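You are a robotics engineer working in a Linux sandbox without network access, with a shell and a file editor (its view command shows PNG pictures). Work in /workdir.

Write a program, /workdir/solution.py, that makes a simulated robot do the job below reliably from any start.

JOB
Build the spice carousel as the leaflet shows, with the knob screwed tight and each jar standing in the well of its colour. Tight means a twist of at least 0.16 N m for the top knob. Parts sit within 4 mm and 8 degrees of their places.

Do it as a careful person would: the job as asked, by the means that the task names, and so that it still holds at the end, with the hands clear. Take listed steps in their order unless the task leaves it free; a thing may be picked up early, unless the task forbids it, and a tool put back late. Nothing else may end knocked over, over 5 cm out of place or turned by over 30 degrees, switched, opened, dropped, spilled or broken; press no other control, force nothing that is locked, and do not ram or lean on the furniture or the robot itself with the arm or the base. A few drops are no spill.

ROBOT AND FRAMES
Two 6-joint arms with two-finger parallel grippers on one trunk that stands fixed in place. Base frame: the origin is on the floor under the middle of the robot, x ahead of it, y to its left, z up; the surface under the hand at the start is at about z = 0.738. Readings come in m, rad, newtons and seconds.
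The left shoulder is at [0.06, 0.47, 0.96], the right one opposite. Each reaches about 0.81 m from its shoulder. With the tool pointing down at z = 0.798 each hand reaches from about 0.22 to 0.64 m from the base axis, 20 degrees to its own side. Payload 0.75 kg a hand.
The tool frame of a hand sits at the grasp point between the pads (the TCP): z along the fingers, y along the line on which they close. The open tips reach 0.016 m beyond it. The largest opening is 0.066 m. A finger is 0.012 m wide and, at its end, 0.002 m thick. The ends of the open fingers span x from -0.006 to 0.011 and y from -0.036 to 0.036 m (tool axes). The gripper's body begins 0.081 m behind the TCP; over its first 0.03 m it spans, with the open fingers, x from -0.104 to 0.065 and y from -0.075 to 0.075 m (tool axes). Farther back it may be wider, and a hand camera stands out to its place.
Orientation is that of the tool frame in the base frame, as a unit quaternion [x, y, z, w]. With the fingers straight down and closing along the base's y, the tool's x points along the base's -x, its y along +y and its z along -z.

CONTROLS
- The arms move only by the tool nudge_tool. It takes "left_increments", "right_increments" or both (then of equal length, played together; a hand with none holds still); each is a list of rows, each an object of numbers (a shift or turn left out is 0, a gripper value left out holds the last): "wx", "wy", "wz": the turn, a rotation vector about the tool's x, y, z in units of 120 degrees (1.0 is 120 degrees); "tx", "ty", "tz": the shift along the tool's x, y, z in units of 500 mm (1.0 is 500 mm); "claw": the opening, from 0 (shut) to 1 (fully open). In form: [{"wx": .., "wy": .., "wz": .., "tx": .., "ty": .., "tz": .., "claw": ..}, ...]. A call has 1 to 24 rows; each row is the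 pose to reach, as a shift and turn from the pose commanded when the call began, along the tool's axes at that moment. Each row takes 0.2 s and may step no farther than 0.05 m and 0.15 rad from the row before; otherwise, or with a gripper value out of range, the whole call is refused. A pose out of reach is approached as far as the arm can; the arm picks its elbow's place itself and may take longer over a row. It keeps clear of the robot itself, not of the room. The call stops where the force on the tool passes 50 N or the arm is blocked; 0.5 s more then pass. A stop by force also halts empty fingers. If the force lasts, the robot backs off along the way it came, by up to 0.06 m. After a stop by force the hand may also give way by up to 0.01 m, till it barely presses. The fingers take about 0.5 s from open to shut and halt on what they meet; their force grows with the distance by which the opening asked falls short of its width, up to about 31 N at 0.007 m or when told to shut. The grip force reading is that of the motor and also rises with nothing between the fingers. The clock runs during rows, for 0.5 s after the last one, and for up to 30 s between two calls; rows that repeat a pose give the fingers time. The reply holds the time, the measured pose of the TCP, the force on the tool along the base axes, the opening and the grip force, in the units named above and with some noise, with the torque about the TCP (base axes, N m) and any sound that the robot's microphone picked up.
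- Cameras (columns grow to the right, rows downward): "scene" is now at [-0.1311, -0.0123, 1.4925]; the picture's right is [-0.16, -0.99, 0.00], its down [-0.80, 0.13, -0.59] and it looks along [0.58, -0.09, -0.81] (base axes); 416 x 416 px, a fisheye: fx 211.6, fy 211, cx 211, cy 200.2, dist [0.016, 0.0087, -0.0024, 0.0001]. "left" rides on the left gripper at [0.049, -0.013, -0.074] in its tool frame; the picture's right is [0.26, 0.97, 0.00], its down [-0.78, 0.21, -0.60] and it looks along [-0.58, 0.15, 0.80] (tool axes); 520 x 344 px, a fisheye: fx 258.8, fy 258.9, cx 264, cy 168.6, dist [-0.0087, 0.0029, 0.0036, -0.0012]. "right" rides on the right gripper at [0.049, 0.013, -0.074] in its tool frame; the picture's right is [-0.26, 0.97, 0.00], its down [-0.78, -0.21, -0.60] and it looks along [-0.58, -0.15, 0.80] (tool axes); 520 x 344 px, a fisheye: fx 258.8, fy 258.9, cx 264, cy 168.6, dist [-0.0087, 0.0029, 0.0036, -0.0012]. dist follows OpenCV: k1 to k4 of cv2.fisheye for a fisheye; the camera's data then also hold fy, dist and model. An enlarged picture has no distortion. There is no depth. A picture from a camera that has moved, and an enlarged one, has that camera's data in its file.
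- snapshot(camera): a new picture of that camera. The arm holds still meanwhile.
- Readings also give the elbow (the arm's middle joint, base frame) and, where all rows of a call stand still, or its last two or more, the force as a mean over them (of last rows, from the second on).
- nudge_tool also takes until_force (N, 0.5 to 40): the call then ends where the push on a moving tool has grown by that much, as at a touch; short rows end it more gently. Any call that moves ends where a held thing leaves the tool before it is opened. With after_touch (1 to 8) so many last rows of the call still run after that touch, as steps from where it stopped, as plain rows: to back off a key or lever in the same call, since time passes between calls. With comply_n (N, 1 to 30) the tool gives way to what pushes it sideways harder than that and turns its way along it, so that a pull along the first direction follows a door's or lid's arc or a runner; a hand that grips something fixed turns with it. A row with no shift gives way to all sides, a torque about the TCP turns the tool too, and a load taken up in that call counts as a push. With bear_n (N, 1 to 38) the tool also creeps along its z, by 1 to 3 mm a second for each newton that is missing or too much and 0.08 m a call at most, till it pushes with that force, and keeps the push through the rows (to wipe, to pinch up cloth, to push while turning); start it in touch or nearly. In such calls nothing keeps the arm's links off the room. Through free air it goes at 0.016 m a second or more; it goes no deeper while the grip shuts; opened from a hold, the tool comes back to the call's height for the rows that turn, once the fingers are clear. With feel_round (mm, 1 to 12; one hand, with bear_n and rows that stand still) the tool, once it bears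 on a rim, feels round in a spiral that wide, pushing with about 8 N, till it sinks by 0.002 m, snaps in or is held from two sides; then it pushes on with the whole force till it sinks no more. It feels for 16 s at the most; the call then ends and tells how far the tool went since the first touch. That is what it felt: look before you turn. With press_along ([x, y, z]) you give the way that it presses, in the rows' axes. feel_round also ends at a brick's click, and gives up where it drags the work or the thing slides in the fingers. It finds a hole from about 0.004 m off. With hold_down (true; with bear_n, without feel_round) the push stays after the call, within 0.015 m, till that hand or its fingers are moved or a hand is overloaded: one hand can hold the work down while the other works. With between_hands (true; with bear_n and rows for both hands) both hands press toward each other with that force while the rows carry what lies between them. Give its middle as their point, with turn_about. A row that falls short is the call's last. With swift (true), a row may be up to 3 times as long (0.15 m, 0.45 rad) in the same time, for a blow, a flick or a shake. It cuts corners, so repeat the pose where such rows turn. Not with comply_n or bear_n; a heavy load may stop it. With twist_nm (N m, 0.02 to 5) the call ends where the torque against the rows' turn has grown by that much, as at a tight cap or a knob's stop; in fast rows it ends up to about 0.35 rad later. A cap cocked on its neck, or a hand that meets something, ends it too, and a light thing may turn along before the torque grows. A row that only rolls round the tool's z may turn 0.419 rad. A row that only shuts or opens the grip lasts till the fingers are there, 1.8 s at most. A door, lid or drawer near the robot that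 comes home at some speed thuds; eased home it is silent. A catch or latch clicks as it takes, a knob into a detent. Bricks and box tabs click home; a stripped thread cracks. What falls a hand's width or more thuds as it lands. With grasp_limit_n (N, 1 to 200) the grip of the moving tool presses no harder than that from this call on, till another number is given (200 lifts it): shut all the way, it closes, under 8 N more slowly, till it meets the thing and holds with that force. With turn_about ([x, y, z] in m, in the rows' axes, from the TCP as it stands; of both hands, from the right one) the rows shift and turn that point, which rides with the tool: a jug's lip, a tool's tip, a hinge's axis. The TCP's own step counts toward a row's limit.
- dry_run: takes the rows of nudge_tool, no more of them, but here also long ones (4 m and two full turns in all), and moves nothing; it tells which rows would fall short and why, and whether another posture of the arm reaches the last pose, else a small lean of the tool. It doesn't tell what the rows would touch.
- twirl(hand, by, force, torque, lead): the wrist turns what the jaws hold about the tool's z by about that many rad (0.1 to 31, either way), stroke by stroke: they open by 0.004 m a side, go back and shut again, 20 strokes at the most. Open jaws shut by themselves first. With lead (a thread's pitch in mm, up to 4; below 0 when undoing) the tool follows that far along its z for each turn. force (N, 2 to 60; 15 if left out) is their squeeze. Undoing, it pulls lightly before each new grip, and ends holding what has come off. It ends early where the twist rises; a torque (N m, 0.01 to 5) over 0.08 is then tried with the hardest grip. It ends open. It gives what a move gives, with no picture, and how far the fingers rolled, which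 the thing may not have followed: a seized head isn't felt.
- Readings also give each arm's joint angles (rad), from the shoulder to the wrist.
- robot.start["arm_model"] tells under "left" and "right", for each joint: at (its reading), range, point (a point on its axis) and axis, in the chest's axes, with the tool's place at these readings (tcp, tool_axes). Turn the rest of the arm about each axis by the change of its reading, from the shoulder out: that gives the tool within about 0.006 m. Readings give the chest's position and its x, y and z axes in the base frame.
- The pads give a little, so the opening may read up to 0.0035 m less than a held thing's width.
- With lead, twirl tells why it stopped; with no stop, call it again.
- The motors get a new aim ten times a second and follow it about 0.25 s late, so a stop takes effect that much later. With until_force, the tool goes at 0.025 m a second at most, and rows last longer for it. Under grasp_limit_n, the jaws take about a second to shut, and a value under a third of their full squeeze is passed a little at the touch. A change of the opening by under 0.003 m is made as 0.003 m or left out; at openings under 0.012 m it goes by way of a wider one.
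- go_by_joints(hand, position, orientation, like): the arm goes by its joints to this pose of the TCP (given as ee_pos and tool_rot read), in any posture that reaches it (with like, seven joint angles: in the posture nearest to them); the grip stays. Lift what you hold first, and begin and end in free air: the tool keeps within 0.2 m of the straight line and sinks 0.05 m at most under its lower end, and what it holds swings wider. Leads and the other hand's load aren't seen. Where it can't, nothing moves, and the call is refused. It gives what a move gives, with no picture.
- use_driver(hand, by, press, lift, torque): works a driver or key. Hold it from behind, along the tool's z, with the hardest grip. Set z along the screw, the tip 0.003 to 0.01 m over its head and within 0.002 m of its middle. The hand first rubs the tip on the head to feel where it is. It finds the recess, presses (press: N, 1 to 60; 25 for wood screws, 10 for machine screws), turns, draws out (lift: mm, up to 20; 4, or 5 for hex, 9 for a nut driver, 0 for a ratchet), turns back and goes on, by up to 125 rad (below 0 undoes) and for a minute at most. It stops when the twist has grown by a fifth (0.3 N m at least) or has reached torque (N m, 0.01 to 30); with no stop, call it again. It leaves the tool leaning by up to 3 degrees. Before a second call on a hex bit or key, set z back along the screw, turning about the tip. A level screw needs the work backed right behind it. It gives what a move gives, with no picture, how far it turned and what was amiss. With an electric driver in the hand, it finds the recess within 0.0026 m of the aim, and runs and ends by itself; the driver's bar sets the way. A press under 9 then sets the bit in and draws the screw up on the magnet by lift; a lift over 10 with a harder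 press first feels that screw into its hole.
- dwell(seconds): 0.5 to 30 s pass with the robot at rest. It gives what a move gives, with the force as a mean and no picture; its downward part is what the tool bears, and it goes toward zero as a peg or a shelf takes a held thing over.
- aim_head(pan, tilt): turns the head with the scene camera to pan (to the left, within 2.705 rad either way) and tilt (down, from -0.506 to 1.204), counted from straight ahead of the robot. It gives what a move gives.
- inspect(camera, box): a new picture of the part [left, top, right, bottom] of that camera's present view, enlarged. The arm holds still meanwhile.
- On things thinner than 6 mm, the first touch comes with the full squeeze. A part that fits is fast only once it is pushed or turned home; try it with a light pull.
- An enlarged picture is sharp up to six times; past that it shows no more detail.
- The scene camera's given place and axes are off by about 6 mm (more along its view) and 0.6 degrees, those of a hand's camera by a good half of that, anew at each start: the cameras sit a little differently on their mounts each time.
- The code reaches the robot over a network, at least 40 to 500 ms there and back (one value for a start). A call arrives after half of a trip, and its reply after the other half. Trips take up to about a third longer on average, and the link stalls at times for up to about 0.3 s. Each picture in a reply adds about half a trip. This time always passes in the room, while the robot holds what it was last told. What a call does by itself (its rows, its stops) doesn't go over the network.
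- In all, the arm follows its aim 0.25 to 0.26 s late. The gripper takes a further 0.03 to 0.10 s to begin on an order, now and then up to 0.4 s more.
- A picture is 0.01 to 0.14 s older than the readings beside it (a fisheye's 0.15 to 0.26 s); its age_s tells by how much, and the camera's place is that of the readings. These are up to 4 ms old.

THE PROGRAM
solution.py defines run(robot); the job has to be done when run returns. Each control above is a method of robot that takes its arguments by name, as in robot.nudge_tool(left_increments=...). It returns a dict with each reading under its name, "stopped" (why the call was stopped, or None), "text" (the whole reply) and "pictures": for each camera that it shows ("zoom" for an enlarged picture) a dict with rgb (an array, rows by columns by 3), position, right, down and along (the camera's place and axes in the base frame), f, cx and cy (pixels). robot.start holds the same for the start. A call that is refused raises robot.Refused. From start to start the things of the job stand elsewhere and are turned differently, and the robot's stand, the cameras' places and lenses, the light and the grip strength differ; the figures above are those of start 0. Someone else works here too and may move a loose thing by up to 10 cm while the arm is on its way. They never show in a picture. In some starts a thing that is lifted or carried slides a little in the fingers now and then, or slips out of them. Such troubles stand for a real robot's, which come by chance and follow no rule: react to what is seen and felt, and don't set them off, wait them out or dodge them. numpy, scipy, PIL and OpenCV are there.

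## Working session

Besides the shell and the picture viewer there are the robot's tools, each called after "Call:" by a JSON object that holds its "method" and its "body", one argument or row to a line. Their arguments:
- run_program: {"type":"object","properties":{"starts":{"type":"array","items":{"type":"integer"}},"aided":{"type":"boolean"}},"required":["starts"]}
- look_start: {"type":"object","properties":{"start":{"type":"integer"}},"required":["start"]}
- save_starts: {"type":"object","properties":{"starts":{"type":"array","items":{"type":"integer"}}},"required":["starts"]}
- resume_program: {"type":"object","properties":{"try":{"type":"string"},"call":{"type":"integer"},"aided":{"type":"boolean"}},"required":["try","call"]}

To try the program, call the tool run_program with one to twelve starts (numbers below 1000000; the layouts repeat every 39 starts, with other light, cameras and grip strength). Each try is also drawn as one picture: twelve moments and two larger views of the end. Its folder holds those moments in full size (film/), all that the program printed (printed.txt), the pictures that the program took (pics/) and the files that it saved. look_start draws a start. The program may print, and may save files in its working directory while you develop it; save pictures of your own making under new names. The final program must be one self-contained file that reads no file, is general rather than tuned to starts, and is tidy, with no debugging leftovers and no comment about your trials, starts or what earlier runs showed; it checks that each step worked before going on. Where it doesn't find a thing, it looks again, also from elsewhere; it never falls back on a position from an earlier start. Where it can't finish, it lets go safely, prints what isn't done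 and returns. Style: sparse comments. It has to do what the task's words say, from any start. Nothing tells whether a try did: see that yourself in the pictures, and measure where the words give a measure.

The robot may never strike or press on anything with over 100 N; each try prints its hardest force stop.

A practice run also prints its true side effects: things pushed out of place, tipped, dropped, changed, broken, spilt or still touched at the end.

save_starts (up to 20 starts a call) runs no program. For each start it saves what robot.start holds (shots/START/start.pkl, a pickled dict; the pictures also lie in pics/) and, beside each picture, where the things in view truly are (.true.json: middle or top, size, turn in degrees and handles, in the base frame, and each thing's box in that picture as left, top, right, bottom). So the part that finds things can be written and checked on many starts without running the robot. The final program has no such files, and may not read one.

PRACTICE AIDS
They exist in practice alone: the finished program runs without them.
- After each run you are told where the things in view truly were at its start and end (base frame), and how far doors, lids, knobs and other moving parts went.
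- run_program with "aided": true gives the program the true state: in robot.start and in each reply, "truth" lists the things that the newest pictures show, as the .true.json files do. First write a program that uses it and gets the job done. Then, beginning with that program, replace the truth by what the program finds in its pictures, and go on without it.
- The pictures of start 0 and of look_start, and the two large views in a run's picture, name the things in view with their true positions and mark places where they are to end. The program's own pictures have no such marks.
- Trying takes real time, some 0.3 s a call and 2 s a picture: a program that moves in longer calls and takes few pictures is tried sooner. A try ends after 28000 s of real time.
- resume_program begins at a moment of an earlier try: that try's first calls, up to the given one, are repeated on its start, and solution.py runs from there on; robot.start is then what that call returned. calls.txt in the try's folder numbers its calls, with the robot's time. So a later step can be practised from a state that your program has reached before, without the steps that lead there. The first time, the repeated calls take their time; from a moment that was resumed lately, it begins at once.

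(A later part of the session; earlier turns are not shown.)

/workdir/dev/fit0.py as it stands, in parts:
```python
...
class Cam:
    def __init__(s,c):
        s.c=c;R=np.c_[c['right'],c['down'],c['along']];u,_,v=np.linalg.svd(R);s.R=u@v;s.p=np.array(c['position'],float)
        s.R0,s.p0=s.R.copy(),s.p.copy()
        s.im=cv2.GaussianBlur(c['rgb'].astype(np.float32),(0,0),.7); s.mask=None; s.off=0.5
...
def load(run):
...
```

View /workdir/dev/m.png

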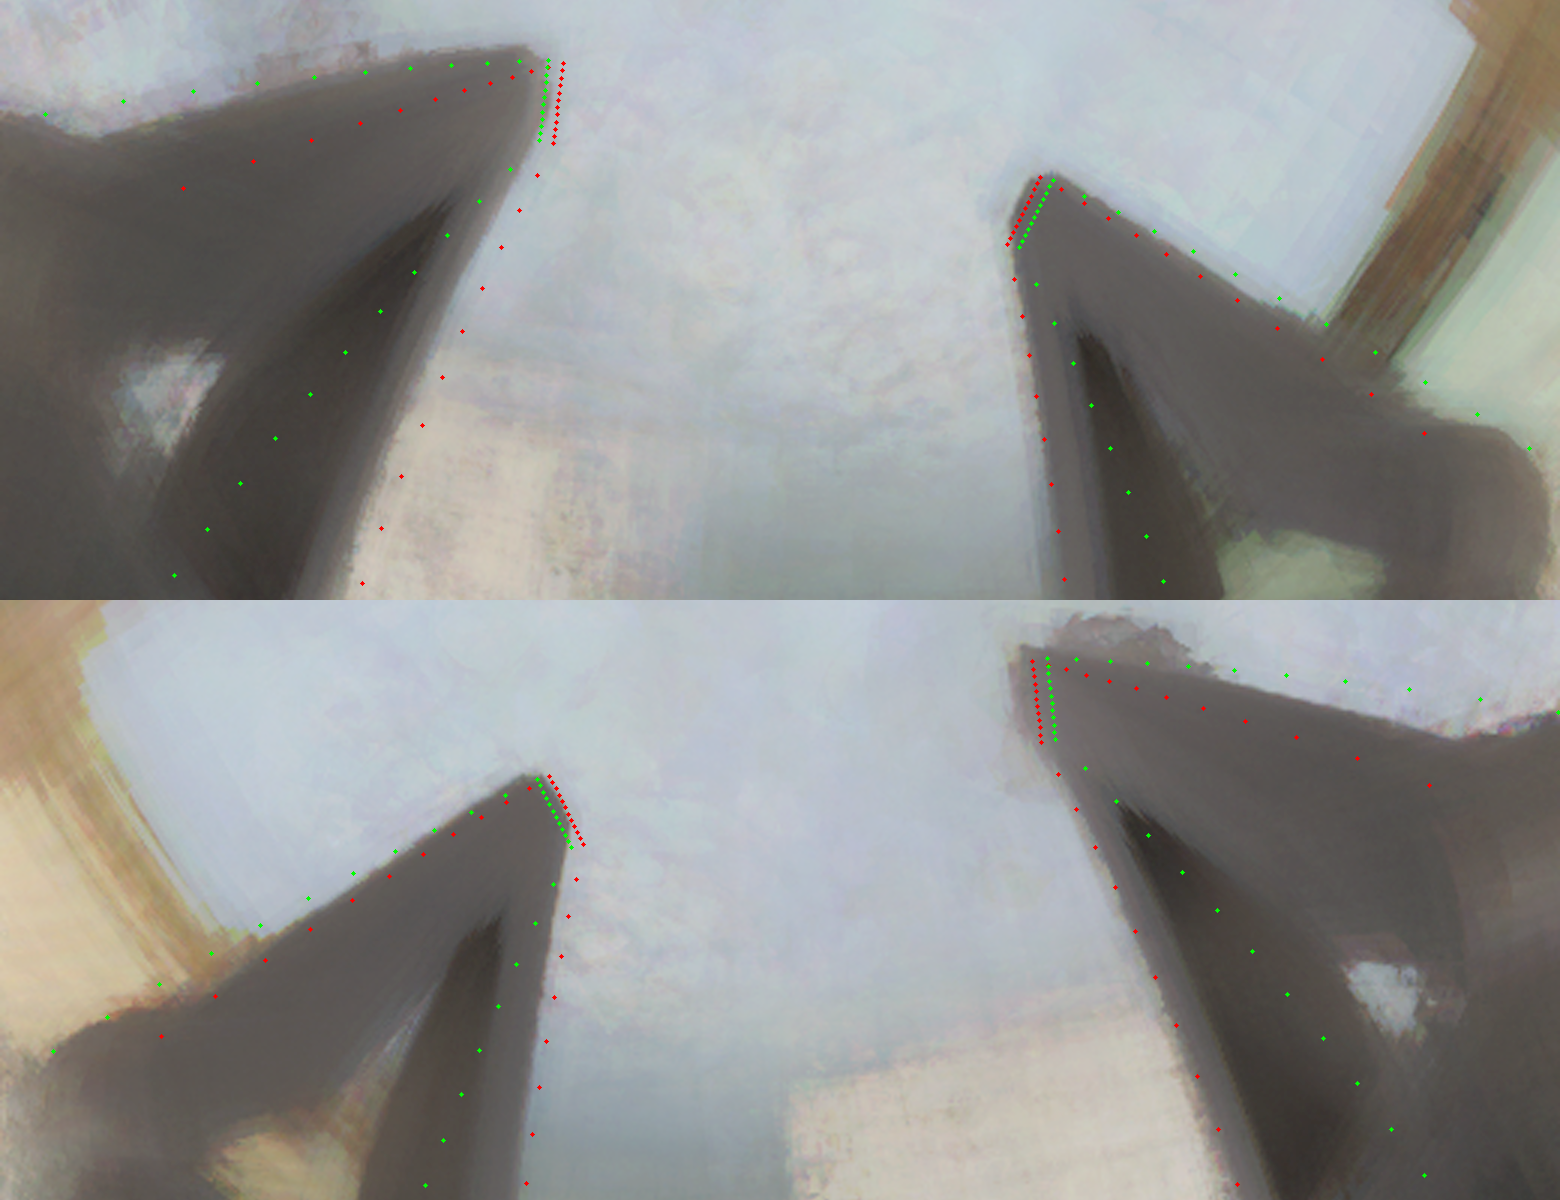

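```bash
mkdir -p /workdir/src; cd /workdir/src; cat > p1_geometry.py <<'E'
"""Builds the spice carousel in the leaflet's order.

All parts are found and measured by fitting their outlines to the pictures; the same
fit calibrates the arms and cameras. One hand carries a part while the other watches.
"""
import functools
import itertools
from collections import namedtuple

import cv2
import numpy as np
from numpy.linalg import inv, norm
from scipy.optimize import linear_sum_assignment
from scipy.spatial import ConvexHull, cKDTree
from scipy.spatial.transform import Rotation

MM = 1e-3
DEG = np.pi / 180
X, Y, Z = np.eye(3)


class Trouble(Exception):
    """A step did not work; it may after a new look at the table."""


# ---------------------------------------------------------------- poses

def pose(shift=(0, 0, 0), turn=(0, 0, 0)):
    shift, turn = np.broadcast_arrays(np.asarray(shift, float), np.asarray(turn, float))
    out = np.zeros(shift.shape[:-1] + (4, 4))
    out[..., :3, :3] = Rotation.from_rotvec(turn.reshape(-1, 3).copy()).as_matrix().reshape(turn.shape + (3,))
    out[..., :3, 3] = shift
    out[..., 3, 3] = 1
    return out


def about(axis, angle):
    return pose(turn=np.multiply.outer(angle, axis))


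def origin(frame):
    return frame[..., :3, 3]


def axis_of(frame):
    return frame[..., :3, 2]


def turn_of(frame):
    return Rotation.from_matrix(frame[..., :3, :3]).as_rotvec()


def tilt_of(frame):
    return np.arccos(np.clip(frame[..., 2, 2], -1, 1))


def apply(frame, points):
    return points @ np.swapaxes(frame[..., :3, :3], -1, -2) + origin(frame)[..., None, :]


def shifted(frame, by):
    return pose(by) @ frame


def unit(vectors):
    return vectors / (norm(vectors, axis=-1, keepdims=True) + 1e-12)


def bearing_of(vector):
    return np.arctan2(vector[..., 1], vector[..., 0])


def level(angle):
    return np.stack([np.cos(angle), np.sin(angle), np.zeros_like(angle)], -1)


def upright(frame, at):
    """The frame set on the point `at` with its z turned straight up the shortest way."""
    out = pose(turn=unit(np.cross(axis_of(frame), Z)) * tilt_of(frame)) @ frame
    out[:3, 3] = at
    return out


def spread(xy=0.0, z=0.0, tilt=0.0, yaw=0.0):
    """Standard deviations of a pose, from mm and degrees."""
    return np.array([xy * MM, xy * MM, z * MM, tilt * DEG, tilt * DEG, yaw * DEG])


class Frame:
    def __init__(self, parent=None, local=None):
        self.parent = parent
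        self.local = np.eye(4) if local is None else local

    @property
    def pose(self):
        return self.local if self.parent is None else self.parent.pose @ self.local

    @property
    def at(self):
        return origin(self.pose).copy()

    def attach(self, parent, where=None):
        where = self.pose if where is None else where
        self.parent, self.local = parent, inv(parent.pose) @ where

    def lineage(self):
        return [self] + (self.parent.lineage() if self.parent else [])

    def adjoint(self):
        """Maps a small move in this frame's axes to a twist about the base's origin."""
        axes = self.pose[:3, :3]
        return np.block([[axes, np.cross(self.at, axes.T).T], [np.zeros((3, 3)), axes]])


# ---------------------------------------------------------------- the kit

LOWER = ('red', 'yellow', 'green', 'blue', 'white')
UPPER = ('orange', 'purple', 'black', 'pink')
WELLS = {'large tray': dict(zip(LOWER, 56 * level(np.arange(5) * 72 * DEG))),
         'small tray': dict(zip(UPPER, 48 * level(np.arange(4) * 90 * DEG)))}
WELL_FLOOR, WELL_RIM, FOOT_TOP, THREAD_PITCH = 5.0, 13.1, 20.2, 1.25


def tray_tubes(kind, radius, height):
    wells = [(x, y, 25.3, 21.8, WELL_FLOOR, WELL_RIM, 'tbh') for x, y, _ in WELLS[kind].values()]
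    return [(0, 0, 14, 5.2, WELL_FLOOR, height, 'tsh'), (0, 0, radius, 0, 0, WELL_FLOOR, 'tb')] + wells


# Upright tubes: x, y, outer and inner radius, bottom, top (mm, before the kit's scale is
# measured) and which edges show: top, bottom, sides, hole. The first tube is the one to grip.
TUBES = {
    'foot': [(0, 0, 4.95, 0, FOOT_TOP, 203.5, 's'), (0, 0, 3.9, 0, 204, 217.6, 'ts'),
             (0, 0, 66, 0, 0, 8, 'tbs'), (0, 0, 42, 0, 8, 13, ''), (0, 0, 22, 0, 13, 18, '')],
    'bearing': [(0, 0, 20.7, 5.3, 0, 9.9, 'tbsh')],
    'large tray': tray_tubes('large tray', 85.5, 34.1),
    'column': [(0, 0, 13.6, 5.3, 0, 62, 'tbsh')],
    'small tray': tray_tubes('small tray', 77.5, 78),
    'knob': [(0, 0, 15, 0, 9, 19.8, 'ts'), (0, 0, 16, 0, 3, 9, 'b'), (0, 0, 9, 0, 0, 3, '')],
    'jar': [(0, 0, 20.8, 0, 55, 67.7, 'tbs'), (0, 0, 20.9, 0, 12, 40, 's'), (0, 0, 20, 0, 0, 55, '')],
}


class Thing(Frame):
    def __init__(self, kind, colour=None):
        super().__init__()
        self.kind, self.colour = kind, colour
        self.name = f'{colour} {kind}' if colour else kind
        self.shape = np.array([tube[:6] for tube in TUBES[kind]]) * MM
        self.edges = [tube[6] for tube in TUBES[kind]]
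        self.scale = 1.0

    @property
    def tubes(self):
        return self.shape * self.scale

    @property
    def height(self):
        return self.tubes[:, 5].max()

    @property
    def radius(self):
        return self.tubes[:, 2].max()

    @property
    def grip_width(self):
        return 2 * self.tubes[0, 2]

    @property
    def middle(self):
        return self.at + axis_of(self.pose) * self.height / 2

    @property
    def top(self):
        return self.at + axis_of(self.pose) * self.height

    @property
    def bulk(self):
        return np.hypot(self.radius, self.height / 2)

    def outline(self, eye, spacing):
        """Edge points and their tangents in the thing's own frame, as seen from `eye` there."""
        points, tangents = [], []
        for (x, y, outer, inner, low, high), edges in zip(self.tubes, self.edges):
            centre = np.array([x, y, 0])
            for edge, radius, z in (('t', outer, high), ('b', outer, low), ('h', inner, high), ('h', inner, low)):
                if edge not in edges:
                    continue
                count = int(np.clip(2 * np.pi * radius / spacing, 10, 140))
                out = level(np.arange(count) * 2 * np.pi / count)
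                rim = centre + radius * out + z * Z
                wall_shows = (((eye - rim) * out).sum(1) > 0) == (edge != 'h')
                face_shows = eye[2] > z if z == high else eye[2] < z
                keep = wall_shows != face_shows
                if edge == 'h' and radius < 0.01:
                    keep[:] = face_shows
                points.append(rim[keep])
                tangents.append(np.cross(Z, out[keep]))
            away = norm((eye - centre)[:2])
            if 's' in edges and away > 1.2 * outer:
                count = int(min((high - low) * away / norm(eye) / spacing, 50))
                heights = low + (high - low) * (np.arange(count) + 0.5) / max(count, 1)
                for side in (1, -1):
                    foot = centre + outer * level(bearing_of(eye - centre) + side * np.arccos(outer / away))
                    points.append(foot + np.outer(heights, Z))
                    tangents.append(np.tile(Z, (count, 1)))
        return np.vstack(points), np.vstack(tangents)

    def hides(self, points, eye):
        back = inv(self.pose)
        points = apply(back, points)[:, None]
        ray = apply(back, eye[None]) - points + 1e-9
        x, y, outer, inner, low, high = (self.tubes + np.array([0, 0, -1, 1, 1, -1]) * 0.3 * MM).T
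        px, py = points[..., 0] - x, points[..., 1] - y
        flat = ray[..., 0] ** 2 + ray[..., 1] ** 2
        nearest = -(px * ray[..., 0] + py * ray[..., 1]) / flat
        wide, narrow = (np.sqrt(np.maximum(nearest ** 2 - (px ** 2 + py ** 2 - r ** 2) / flat, 0))
                        for r in (outer, inner))
        ends = (np.array([low, high])[:, None] - points[..., 2]) / ray[..., 2]
        enter = np.maximum(np.maximum(nearest - wide, ends.min(0)), 0)
        leave = np.minimum(np.minimum(nearest + wide, ends.max(0)), 1)
        return ((enter < leave) & ((enter < nearest - narrow) | (leave > nearest + narrow))).any(1)

    def distance(self, points):
        points = apply(inv(self.pose), points)[..., None, :]
        x, y, outer, _, low, high = self.tubes.T
        across = np.hypot(points[..., 0] - x, points[..., 1] - y) - outer
        along = np.maximum(low - points[..., 2], points[..., 2] - high)
        outside = np.hypot(np.maximum(across, 0), np.maximum(along, 0))
        return (outside + np.minimum(np.maximum(across, along), 0)).min(-1)

    def skin(self):
        points = []
        for x, y, outer, _, low, high in self.tubes:
            ring = [x, y, 0] + outer * level(np.arange(0, 2 * np.pi, min(0.012 / outer, 1)))
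            points += [ring + z * Z for z in np.linspace(low, high, 2 + int((high - low) / 0.025))]
        return np.vstack(points)


# ---------------------------------------------------------------- the robot's build

UPPER_ARM, ELBOW_OFFSET, FOREARM, HAND = 0.30585, 0.19595, 0.3, 0.1997
JOINT_LOW = np.array([-3.0, -1.7, 0.42, -2.8, -1.8, -2.9])
JOINT_HIGH = np.array([3.0, 1.2, 2.85, 2.8, 2.12, 2.9])
FULL_OPENING, FINGERTIP = 0.066, 0.016


def box(xs, ys, zs):
    return np.array(list(itertools.product(xs, ys, zs))) * MM


@functools.lru_cache(maxsize=None)
def hand_blocks(side, opening_mm):
    """Corners of the convex blocks that make up a hand, in tool axes; the camera is last."""
    half = opening_mm / 2
    knuckle = box((-26, 26), (half + 6, half + 27), [-45])
    finger = [np.vstack([box((-6, 6), (half, half + 2.5), [16]), knuckle]),
              np.vstack([knuckle, box((-20, 20), (half + 6, half + 26), [-81])])]
    bracket = np.vstack([box([-30], (-22, 22), (-116, -140)), box([-107], (-23, 23), (-104, -135))])
    return finger + [block * [1, -1, 1] for block in finger] + [
        box((-20, 20), (-75, 75), (-80, -96)), box((-28, 31), (-75, 75), (-94, -101)),
        box((-33, 24), (-26, 26), (-100, -220)), bracket,
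        box((25, 65), (side * 14 - 13, side * 14 + 13), (-65, -88))]


@functools.lru_cache(maxsize=None)
def hand_skin(side, opening_mm):
    points = []
    for block in hand_blocks(side, opening_mm):
        corners = block.reshape(2, 2, 2, 3)
        sizes = [norm(np.diff(corners, axis=k), axis=-1).max() for k in range(3)]
        grid = np.array(list(itertools.product(*[np.linspace(0, 1, 2 + int(s / 0.014)) for s in sizes])))
        grid = grid[(grid % 1 == 0).any(1)]
        shares = np.stack([1 - grid, grid], -1)
        points.append(np.einsum('na,nb,nc,abcd->nd', shares[:, 0], shares[:, 1], shares[:, 2], corners))
    return np.vstack(points)


def shoulder_of(side):
    """`side` is 1 for the right arm and -1 for the left."""
    return np.array([0.06, -0.47 * side, 0.96])


def forward(side, joints):
    """The elbow, the wrist and the tool's pose."""
    waist, shoulder, elbow, roll, pitch, spin = np.moveaxis(joints, -1, 0)
    base = pose(shoulder_of(side)) @ about(Z, side * waist)
    elbow = base @ about(Y, shoulder + ELBOW_OFFSET) @ pose(UPPER_ARM * Z) @ about(Y, elbow - ELBOW_OFFSET)
    wrist = elbow @ pose(FOREARM * Z) @ about(Z, side * roll) @ about(Y, pitch) @ about(Z, side * spin)
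    return origin(elbow), origin(wrist), wrist @ pose(HAND * Z)


def inverse(side, tool):
    reach = origin(tool) - HAND * axis_of(tool) - shoulder_of(side)
    length, heading = norm(reach, axis=-1), bearing_of(reach)
    bend = np.arccos(np.clip((length ** 2 - UPPER_ARM ** 2 - FOREARM ** 2) / (2 * UPPER_ARM * FOREARM), -1, 1))
    lift = np.arccos(reach[..., 2] / length) - np.arctan2(FOREARM * np.sin(bend), UPPER_ARM + FOREARM * np.cos(bend))
    wrist = about(Y, -lift - bend) @ about(Z, -heading) @ tool
    return np.stack([side * heading, lift - ELBOW_OFFSET, bend + ELBOW_OFFSET,
                     side * np.arctan2(wrist[..., 1, 2], wrist[..., 0, 2]), tilt_of(wrist),
                     side * np.arctan2(wrist[..., 2, 1], -wrist[..., 2, 0])], -1)


def joint_loads(joints):
    """Roughly the torque of the arm's own weight on each joint."""
    _, shoulder, elbow, roll, pitch, _ = np.moveaxis(joints, -1, 0)
    slope = shoulder + elbow
    hand = np.sin(slope) * np.cos(pitch) + np.cos(slope) * np.sin(pitch) * np.cos(roll)
    loads = np.zeros_like(joints)
    loads[..., 2] = 3.4 * np.sin(slope) + 0.6 * hand
    loads[..., 1] = 6.2 * np.sin(shoulder + ELBOW_OFFSET) + loads[..., 2]
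    loads[..., 3] = -0.6 * np.sin(slope) * np.sin(pitch) * np.sin(roll)
    loads[..., 4] = 0.6 * (np.cos(slope) * np.sin(pitch) + np.sin(slope) * np.cos(pitch) * np.cos(roll))
    return loads


E
cat > p2_vision.py <<'E'
# ---------------------------------------------------------------- pictures

Outline = namedtuple('Outline', 'points pixels normals share')


def sample(image, pixels):
    grid = pixels.reshape(len(pixels), -1, 2).astype(np.float32)
    values = cv2.remap(image, grid, None, cv2.INTER_LINEAR, borderMode=cv2.BORDER_REPLICATE)
    return values.reshape(pixels.shape[:-1] + (-1,))


def given_pose(picture):
    axes = np.column_stack([picture['right'], picture['down'], picture['along']])
    return pose(picture['position'], Rotation.from_matrix(axes).as_rotvec())


class View(Frame):
    """A picture. Its parent is where the calibration puts the camera."""

    def __init__(self, picture, rig, joints=None, blocks=()):
        super().__init__(Frame())
        self.rig, self.joints, self.given = rig, joints, given_pose(picture)
        self.focal = np.array([picture['f'], picture.get('fy', picture['f'])])
        self.centre = np.array([picture['cx'], picture['cy']])
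        self.lens = picture.get('dist')
        self.image = cv2.GaussianBlur(picture['rgb'].astype(np.float32), (0, 0), 0.7)
        self.size = np.array(self.image.shape[1::-1])
        self.fields = {}
        self.recalibrate()
        self.screens = [ConvexHull(apply(inv(self.pose), block)).equations for block in blocks]

    def recalibrate(self):
        self.parent.local = self.rig.camera_pose(self, self.rig.error)

    def rig_jacobian(self):
        step = 1e-6
        errors = self.rig.error + step * np.eye(len(self.rig.error))
        moves = self.rig.camera_pose(self, errors) @ inv(self.parent.local)
        return np.hstack([origin(moves), turn_of(moves)]).T / step

    def project(self, points):
        seen = (points - self.at) @ self.pose[:3, :3]
        if self.lens is None:
            return self.centre + self.focal * seen[..., :2] / np.maximum(seen[..., 2:], 1e-4)
        angle = np.minimum(np.arctan2(norm(seen[..., :2], axis=-1), seen[..., 2]), 1.6)
        radius = angle * np.polyval(np.r_[self.lens[::-1], 1], angle ** 2)
        return self.centre + self.focal * unit(seen[..., :2]) * radius[..., None]

    def on_plane(self, pixels, z):
        flat = (pixels - self.centre) / self.focal
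        if self.lens is not None:
            angles = np.linspace(0, 1.4, 200)
            radii = angles * np.polyval(np.r_[self.lens[::-1], 1], angles ** 2)
            flat = unit(flat) * np.tan(np.interp(norm(flat, axis=-1, keepdims=True), radii, angles))
        ray = flat @ self.pose[:3, :2].T + axis_of(self.pose)
        return self.at + ray * (z - self.at[2]) / np.minimum(ray[..., 2:], -1e-3)

    def inside(self, pixels):
        framed = ((pixels > 3) & (pixels < self.size - 4)).all(-1)
        return framed if self.lens is None else framed & (norm((pixels - self.centre) / self.focal, axis=-1) < 1.02)

    def screened(self, points):
        """Which points the robot itself hides."""
        rays, out = apply(inv(self.pose), points), np.zeros(len(points), bool)
        for planes in self.screens:
            slope = rays @ planes[:, :3].T + 1e-12
            cut = (1.2 * MM - planes[:, 3]) / slope
            out |= np.where(slope < 0, cut, 0).max(1) < np.minimum(np.where(slope > 0, cut, 1).min(1), 1)
        return out

    def edge_field(self, blur):
        """Edge directions as doubled angles, of length near 1 on any clear edge."""
        if blur not in self.fields:
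            if blur:
                self.fields[blur] = cv2.GaussianBlur(self.edge_field(0), (0, 0), blur)
            else:
                gx, gy = (cv2.Sobel(self.image, -1, *order) / 8 for order in ((1, 0), (0, 1)))
                xx, yy, xy = (gx * gx).sum(2), (gy * gy).sum(2), (gx * gy).sum(2)
                power = xx + yy
                floor = 6 + 4 * np.median(power) + 0.3 * cv2.dilate(power, np.ones((5, 5)))
                field = 1.3 * np.dstack([xx - yy, 2 * xy]) / (power + floor)[..., None]
                self.fields[0] = field * self.inside(np.dstack(np.meshgrid(*map(np.arange, self.size))))[..., None]
        return self.fields[blur]

    def nearest_edges(self, outline, window):
        """How far along its normal each outline point finds an edge, and how clear that is."""
        steps = np.arange(-window - 1.5, window + 1.51, 0.5)
        line = outline.pixels[:, None] + steps[:, None] * outline.normals[:, None]
        along = outline.normals[:, None, ::-1] * [1, -1]
        profile = sum(sample(self.image, line + k * along) for k in (-1, 0, 1)) / 3
        slope = cv2.GaussianBlur(norm(profile[:, 2:] - profile[:, :-2], axis=2), (5, 1), 0.8)
        before, here, after, steps = slope[:, :-2], slope[:, 1:-1], slope[:, 2:], steps[2:-2]
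        merit = ((here > before) & (here >= after)) * np.sqrt(here) * np.exp(-(steps / window) ** 2)
        best = np.arange(len(merit)), merit.argmax(1)
        curve = np.minimum(before[best] - 2 * here[best] + after[best], -1e-6)
        offset = steps[best[1]] + np.clip(0.25 * (before[best] - after[best]) / curve, -0.5, 0.5)
        found = outline.pixels + offset[:, None] * outline.normals
        aligned = (sample(self.edge_field(0), found) * doubled(outline.normals)).sum(1)
        return offset, (merit[best] > 0) * np.clip(2.5 * aligned - 0.5, 0, 1)


def doubled(normals):
    return np.column_stack([normals[:, 0] ** 2 - normals[:, 1] ** 2, 2 * normals[:, 0] * normals[:, 1]])


class Scene:
    """What is known of the table and the kit, and the means to fit that to pictures."""

    def __init__(self):
        self.table = Frame(local=pose(0.74 * Z))
        self.parts = {kind: Thing(kind) for kind in TUBES if kind != 'jar'}
        self.jars = {colour: Thing('jar', colour) for colour in LOWER + UPPER}
        self.kit = list(self.parts.values()) + list(self.jars.values())
        self.foot = self.parts['foot']
        self.random = np.random.default_rng(0)

    @property
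    def things(self):
        return [thing for thing in self.kit if thing.parent]

    @property
    def mm(self):
        return self.foot.scale * MM

    def set_scale(self, scale):
        for thing in self.kit:
            thing.scale = scale

    def riding(self, frame):
        return [thing for thing in self.things if frame in thing.lineage()]

    def hidden(self, points, eye, things):
        out = np.zeros(len(points), bool)
        rays = unit(points - eye)
        for thing in things:
            to = thing.middle - eye
            near = ~out & (to @ to - (rays @ to) ** 2 < thing.bulk ** 2)
            if near.any():
                out[near] = thing.hides(points[near], eye)
        return out

    def visible(self, view, points, thing):
        seen = view.inside(view.project(points))
        if seen.any():
            others = [thing] + [other for other in self.things if other is not thing]
            seen[seen] = ~(view.screened(points[seen]) | self.hidden(points[seen], view.at, others))
        return seen

    def outline(self, view, thing, alone=False):
        frame, eye = thing.pose, view.at
        spacing = max(3 * norm(thing.middle - eye) / view.focal[0], 1.2 * MM)
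        points, tangents = thing.outline(apply(inv(frame), eye[None])[0], spacing)
        points, tangents = apply(frame, points), tangents @ frame[:3, :3].T
        seen = ~thing.hides(points, eye) if alone else self.visible(view, points, thing)
        points, pixels = points[seen], view.project(points[seen])
        along = unit(view.project(points + 1e-4 * tangents[seen]) - pixels)
        return Outline(points, pixels, along[:, ::-1] * [1, -1], seen.mean())

    def outlines(self, views, things):
        for view, thing in itertools.product(views, things):
            margin = 1.5 * view.focal[0] * thing.bulk / norm(thing.middle - view.at)
            if (abs(view.project(thing.middle) - view.size / 2) < view.size / 2 + margin).all():
                outline = self.outline(view, thing)
                if len(outline.points) > 5:
                    yield view, thing, outline

    def match(self, views, things):
        """The share of the visible outline that lies on edges, and how much outline is visible."""
        hits, share = [], 0.0
        for view, _, outline in self.outlines(views, things):
            offset, clear = view.nearest_edges(outline, 2)
            hits.append(clear * (abs(offset) < 1.5))
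            share += outline.share
        return (np.concatenate(hits).mean() if hits else 0.0), share

    def search(self, views, frame, doubt, things=None):
        """Moves a thing's or a view's frame, within about its doubt, to where the outlines fit best."""
        seen = {}
        for view, _, outline in self.outlines(views, things or self.riding(frame)):
            seen.setdefault(view, []).append(np.hstack([outline.points, doubled(outline.normals)]))
        if not seen:
            return
        seen = {view: self.random.permutation(np.vstack(rows))[:160] for view, rows in seen.items()}
        count = 200 * int(np.count_nonzero(doubt))
        tries = self.random.normal(size=(3 * count, 6)) * doubt
        tries[0] = 0
        for blur, shrink in ((2.5, 0.4), (1.5, 0.2), (1.5, 0.1), (0, 0.05), (0, 0)):
            moves = pose(tries[:, :3], tries[:, 3:])
            moves = frame.pose @ (inv(moves) if frame in views else moves) @ inv(frame.pose)
            score = sum((sample(view.edge_field(blur), view.project(apply(moves, rows[:, :3]))) * rows[:, 3:]).sum((1, 2))
                        for view, rows in seen.items())
            best = tries[np.argsort(0.15 * ((tries / (doubt + 1e-9)) ** 2).sum(1) - score)[:count // 20]]
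            tries = np.vstack([best, np.repeat(best, 20, 0) + self.random.normal(size=(count, 6)) * doubt * shrink])
        frame.local = frame.local @ pose(best[0, :3], best[0, 3:])

    def fit(self, views, things, doubts, windows=(4, 3, 2, 1.5), rigs=()):
        """Least squares on the edges for the frames in `doubts`; with `rigs`, for these and the scale too."""
        priors = {**doubts, **{rig: rig.error_doubt for rig in rigs}, 'scale': np.array([0.05 * bool(rigs)])}
        ends = np.cumsum([len(prior) for prior in priors.values()])
        slots = {key: slice(end - len(prior), end) for (key, prior), end in zip(priors.items(), ends)}
        sigma = np.concatenate(list(priors.values())) + 1e-12
        state = np.zeros(len(sigma))
        for rig in rigs:
            state[slots[rig]] = rig.error
        for view in set(views) & set(doubts):
            state[slots[view]] = np.r_[origin(view.local), turn_of(view.local)]
        state /= sigma
        for window in windows:
            rig_moves = {view: view.rig_jacobian() for view in views if view.rig in rigs}
            blocks = []
            for view, thing, outline in self.outlines(views, things):
                chain = np.zeros((7, len(sigma)))
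                chain[6, slots['scale']] = 1
                for sign, frames in ((1, thing.lineage()), (-1, view.lineage())):
                    for frame in set(frames) & set(doubts):
                        chain[:6, slots[frame]] += sign * frame.adjoint()
                if view in rig_moves:
                    chain[:6, slots[view.rig]] = -rig_moves[view]
                nudged = view.project(outline.points + 1e-6 * np.eye(3)[:, None])
                pull = ((nudged - outline.pixels) * outline.normals).sum(2).T / 1e-6
                slopes = np.column_stack([pull, np.cross(outline.points, pull), ((outline.points - thing.at) * pull).sum(1)])
                offset, clear = view.nearest_edges(outline, window)
                blocks.append((slopes, chain * sigma, offset, clear / (1 + (0.4 * MM * norm(pull, axis=1)) ** 2)))
            step = np.zeros(len(sigma))
            for softness in (1.0, 0.6, 0.4, 0.3, 0.3):
                trust = np.ones(len(sigma))
                for view in set(rig_moves) & set(doubts):
                    trust[slots[view]] = 1 / (1 + ((state + step)[slots[view]] ** 2).sum() / 20)
                normal, gradient = np.diag(trust), -trust * state
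                for slopes, chain, offset, weight in blocks:
                    weight = weight / (1 + ((offset - slopes @ (chain @ step)) / (softness * window)) ** 2)
                    normal += chain.T @ (slopes.T * weight @ slopes) @ chain
                    gradient += chain.T @ (slopes.T @ (weight * offset))
                step = np.linalg.solve(normal, gradient)
            state += step
            step *= sigma
            for frame in doubts:
                frame.local = frame.local @ pose(*step[slots[frame]].reshape(2, 3))
            for rig in rigs:
                rig.error = rig.error + step[slots[rig]]
            for view in rig_moves:
                view.recalibrate()
            self.set_scale(self.foot.scale * (1 + step[-1]))


E
cat > p3_finder.py <<'E'
# ---------------------------------------------------------------- finding things

WORK_AREA = np.array([[0.17, -0.68], [0.84, 0.68]])


class Finder:
    """Finds things on the table without knowing where they were."""

    def __init__(self, scene):
        self.scene = scene

    def free_field(self, view):
        """The picture's edges without those of the things already known."""
        taken = np.zeros(view.size[::-1], np.uint8)
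        ring = level(np.arange(24) * 15 * DEG)
        for thing in self.scene.things:
            for x, y, outer, _, low, high in thing.tubes:
                rims = np.vstack([[x, y, z] + outer * ring for z in (low, high)])
                pixels = view.project(apply(thing.pose, rims))
                if view.inside(pixels).any():
                    cv2.fillConvexPoly(taken, cv2.convexHull(np.clip(pixels, -2e3, 2e3).astype(np.int32)), 1)
        free = 1 - cv2.dilate(taken, np.ones((3, 3)))
        return np.dstack([view.edge_field(1.0) * free[..., None], free])

    def sightings(self, view, thing, stance, count):
        """The best places in one picture for the thing in this stance, as (score, pose)."""
        table = self.scene.table
        middle = apply(stance, thing.height / 2 * Z[None])[0]
        z, block, pad = table.at[2] + middle[2], int(max(view.focal[0] / 16, 24)), 260
        field = np.pad(self.free_field(view), ((pad, pad), (pad, pad), (0, 0)))
        patches = np.lib.stride_tricks.sliding_window_view(field, (block, block), (0, 1))
        scores = np.zeros(view.size[::-1] + block, np.float32)
        for left, top in itertools.product(*(range(0, size, block) for size in view.size)):
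            centre = np.array([left, top]) + block / 2
            spot = view.on_plane(centre, z)
            if (spot[:2] < WORK_AREA[0] - 0.04).any() or (spot[:2] > WORK_AREA[1] + 0.04).any():
                continue
            thing.attach(table, shifted(stance, spot - middle))
            outline = self.scene.outline(view, thing, alone=True)
            every = 1 + len(outline.points) // 150
            corners = np.round(outline.pixels[::every] - block / 2).astype(int) + pad
            corners = np.clip(corners, 0, np.array(patches.shape[1::-1]) - 1)
            hit = patches[corners[:, 1], corners[:, 0]]
            total = np.einsum('nkab,nk->ab', hit[:, :2], doubled(outline.normals[::every]).astype(np.float32))
            scores[top:top + block, left:left + block] = total / (0.65 * hit[:, 2].sum(0) + 0.35 * len(hit))
        thing.parent = None
        peaks = np.argwhere((scores == cv2.dilate(scores, np.ones((13, 13)))) & (scores > 0.1))
        found = []
        for row, column in sorted(peaks, key=lambda peak: -scores[tuple(peak)]):
            spot = view.on_plane(np.array([column, row]), z)
            if len(found) < count and (spot[:2] > WORK_AREA[0]).all() and (spot[:2] < WORK_AREA[1]).all():
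                found.append((scores[row, column], shifted(stance, spot - middle)))
        return found


class Head:
    name = 'scene'
    error_doubt = spread(6, 10, 0.6, 0.6)

    def __init__(self):
        self.error = np.zeros(6)

    def camera_pose(self, view, error):
        return view.given @ pose(error[..., :3], error[..., 3:])


E
cd ../dev; cat > t5.py <<'E'
import pickle,time,sys
exec(''.join(open(f'../src/{f}.py').read() for f in('p1_geometry','p2_vision','p3_finder')))
np.set_printoptions(precision=3,suppress=True,linewidth=200)
for run in('007_start0','007_start5'):
    st,log=pickle.load(open(f'../runs/{run}/log.pkl','rb'));head=Head()
    views=[View(r['pictures']['zoom'],head) for n,k,r in log if n=='inspect']
    T={t['name']:t for n,k,r in log for t in r['truth']}
    sc=Scene();F=Finder(sc);sc.set_scale(T['carousel foot']['size'][2]/.2179)
    for th in list(sc.parts.values())+[sc.jars['red']]:
        t0=time.time();c=sorted([s for v in views for s in F.sightings(v,th,np.eye(4),8)],key=lambda s:-s[0]);o=[];seen=[]
        for s,P in c:
            if any(norm(origin(P)-x)<.015 for x in seen): continue
            seen.append(origin(P))
            n=min(T,key=lambda n:norm(T[n]['centre'][:2]-origin(P)[:2]));d=norm(T[n]['centre'][:2]-origin(P)[:2])
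            th.attach(sc.table,P);sc.fit(views,[th],{th:spread(5)});m=sc.match(views,[th])[0];th.parent=None
            o.append(f'{n[:6]}@{d*1e3:.0f}:{s:.2f}/{m:.2f}')
            if len(o)>=(12 if th.kind=='jar' else 4):break
        print(th.kind,round(time.time()-t0,1),*o)
E
python3 t5.py
```

```text
foot 1.4 carous@7:0.60/0.94 leafle@156:0.22/0.35 carous@34:0.21/0.34 small @10:0.20/0.28
bearing 0.7 large @73:0.56/0.65 large @65:0.56/0.71 large @62:0.55/0.69 large @46:0.55/0.70
large tray 1.9 large @101:0.25/0.24 nutmeg@84:0.24/0.26 sumac @96:0.21/0.20 small @6:0.20/0.31
column 0.7 wooden@8:0.68/0.97 small @28:0.48/0.74 large @24:0.39/0.61 oregan@473:0.34/0.43
small tray 1.8 large @19:0.32/0.41 large @83:0.24/0.24 small @12:0.23/0.38 large @72:0.21/0.23
knob 0.5 top kn@8:0.54/0.70 large @69:0.53/0.55 small @66:0.50/0.69 large @59:0.47/0.64
jar 0.8 paprik@11:0.66/0.89 cumin @7:0.66/0.94 cayenn@8:0.66/0.94 nutmeg@10:0.63/0.92 oregan@12:0.63/0.91 sumac @9:0.62/0.91 turmer@7:0.60/0.88 large @85:0.59/0.60 large @74:0.58/0.67 large @45:0.57/0.65 ginger@8:0.56/0.89 large @18:0.51/0.58
foot 1.3 carous@14:0.58/0.65 small @35:0.25/0.29 small @18:0.24/0.35 cumin @197:0.21/0.21
bearing 0.6 small @77:0.56/0.65 small @35:0.53/0.76 large @78:0.52/0.66 thrust@23:0.52/0.51
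large tray 2.0 large @19:0.36/0.50 small @56:0.24/0.29 small @13:0.22/0.32 small @22:0.17/0.25
column 0.7 wooden@18:0.71/0.96 small @40:0.46/0.76 cayenn@26:0.36/0.52 cloves@34:0.32/0.48
small tray 1.9 small @21:0.47/0.46 large @29:0.30/0.45 large @94:0.26/0.25 small @66:0.24/0.31
knob 0.5 top kn@17:0.56/0.81 large @70:0.55/0.61 small @72:0.55/0.65 large @63:0.55/0.72
jar 0.7 cayenn@21:0.72/0.94 turmer@20:0.70/0.98 paprik@18:0.70/0.95 sumac @17:0.65/0.97 cumin @24:0.64/0.99 nutmeg@16:0.60/0.89 oregan@17:0.60/0.91 thrust@42:0.57/0.62 large @67:0.57/0.64 paprik@59:0.55/0.72 ginger@16:0.52/0.91 small @46:0.51/0.53
```

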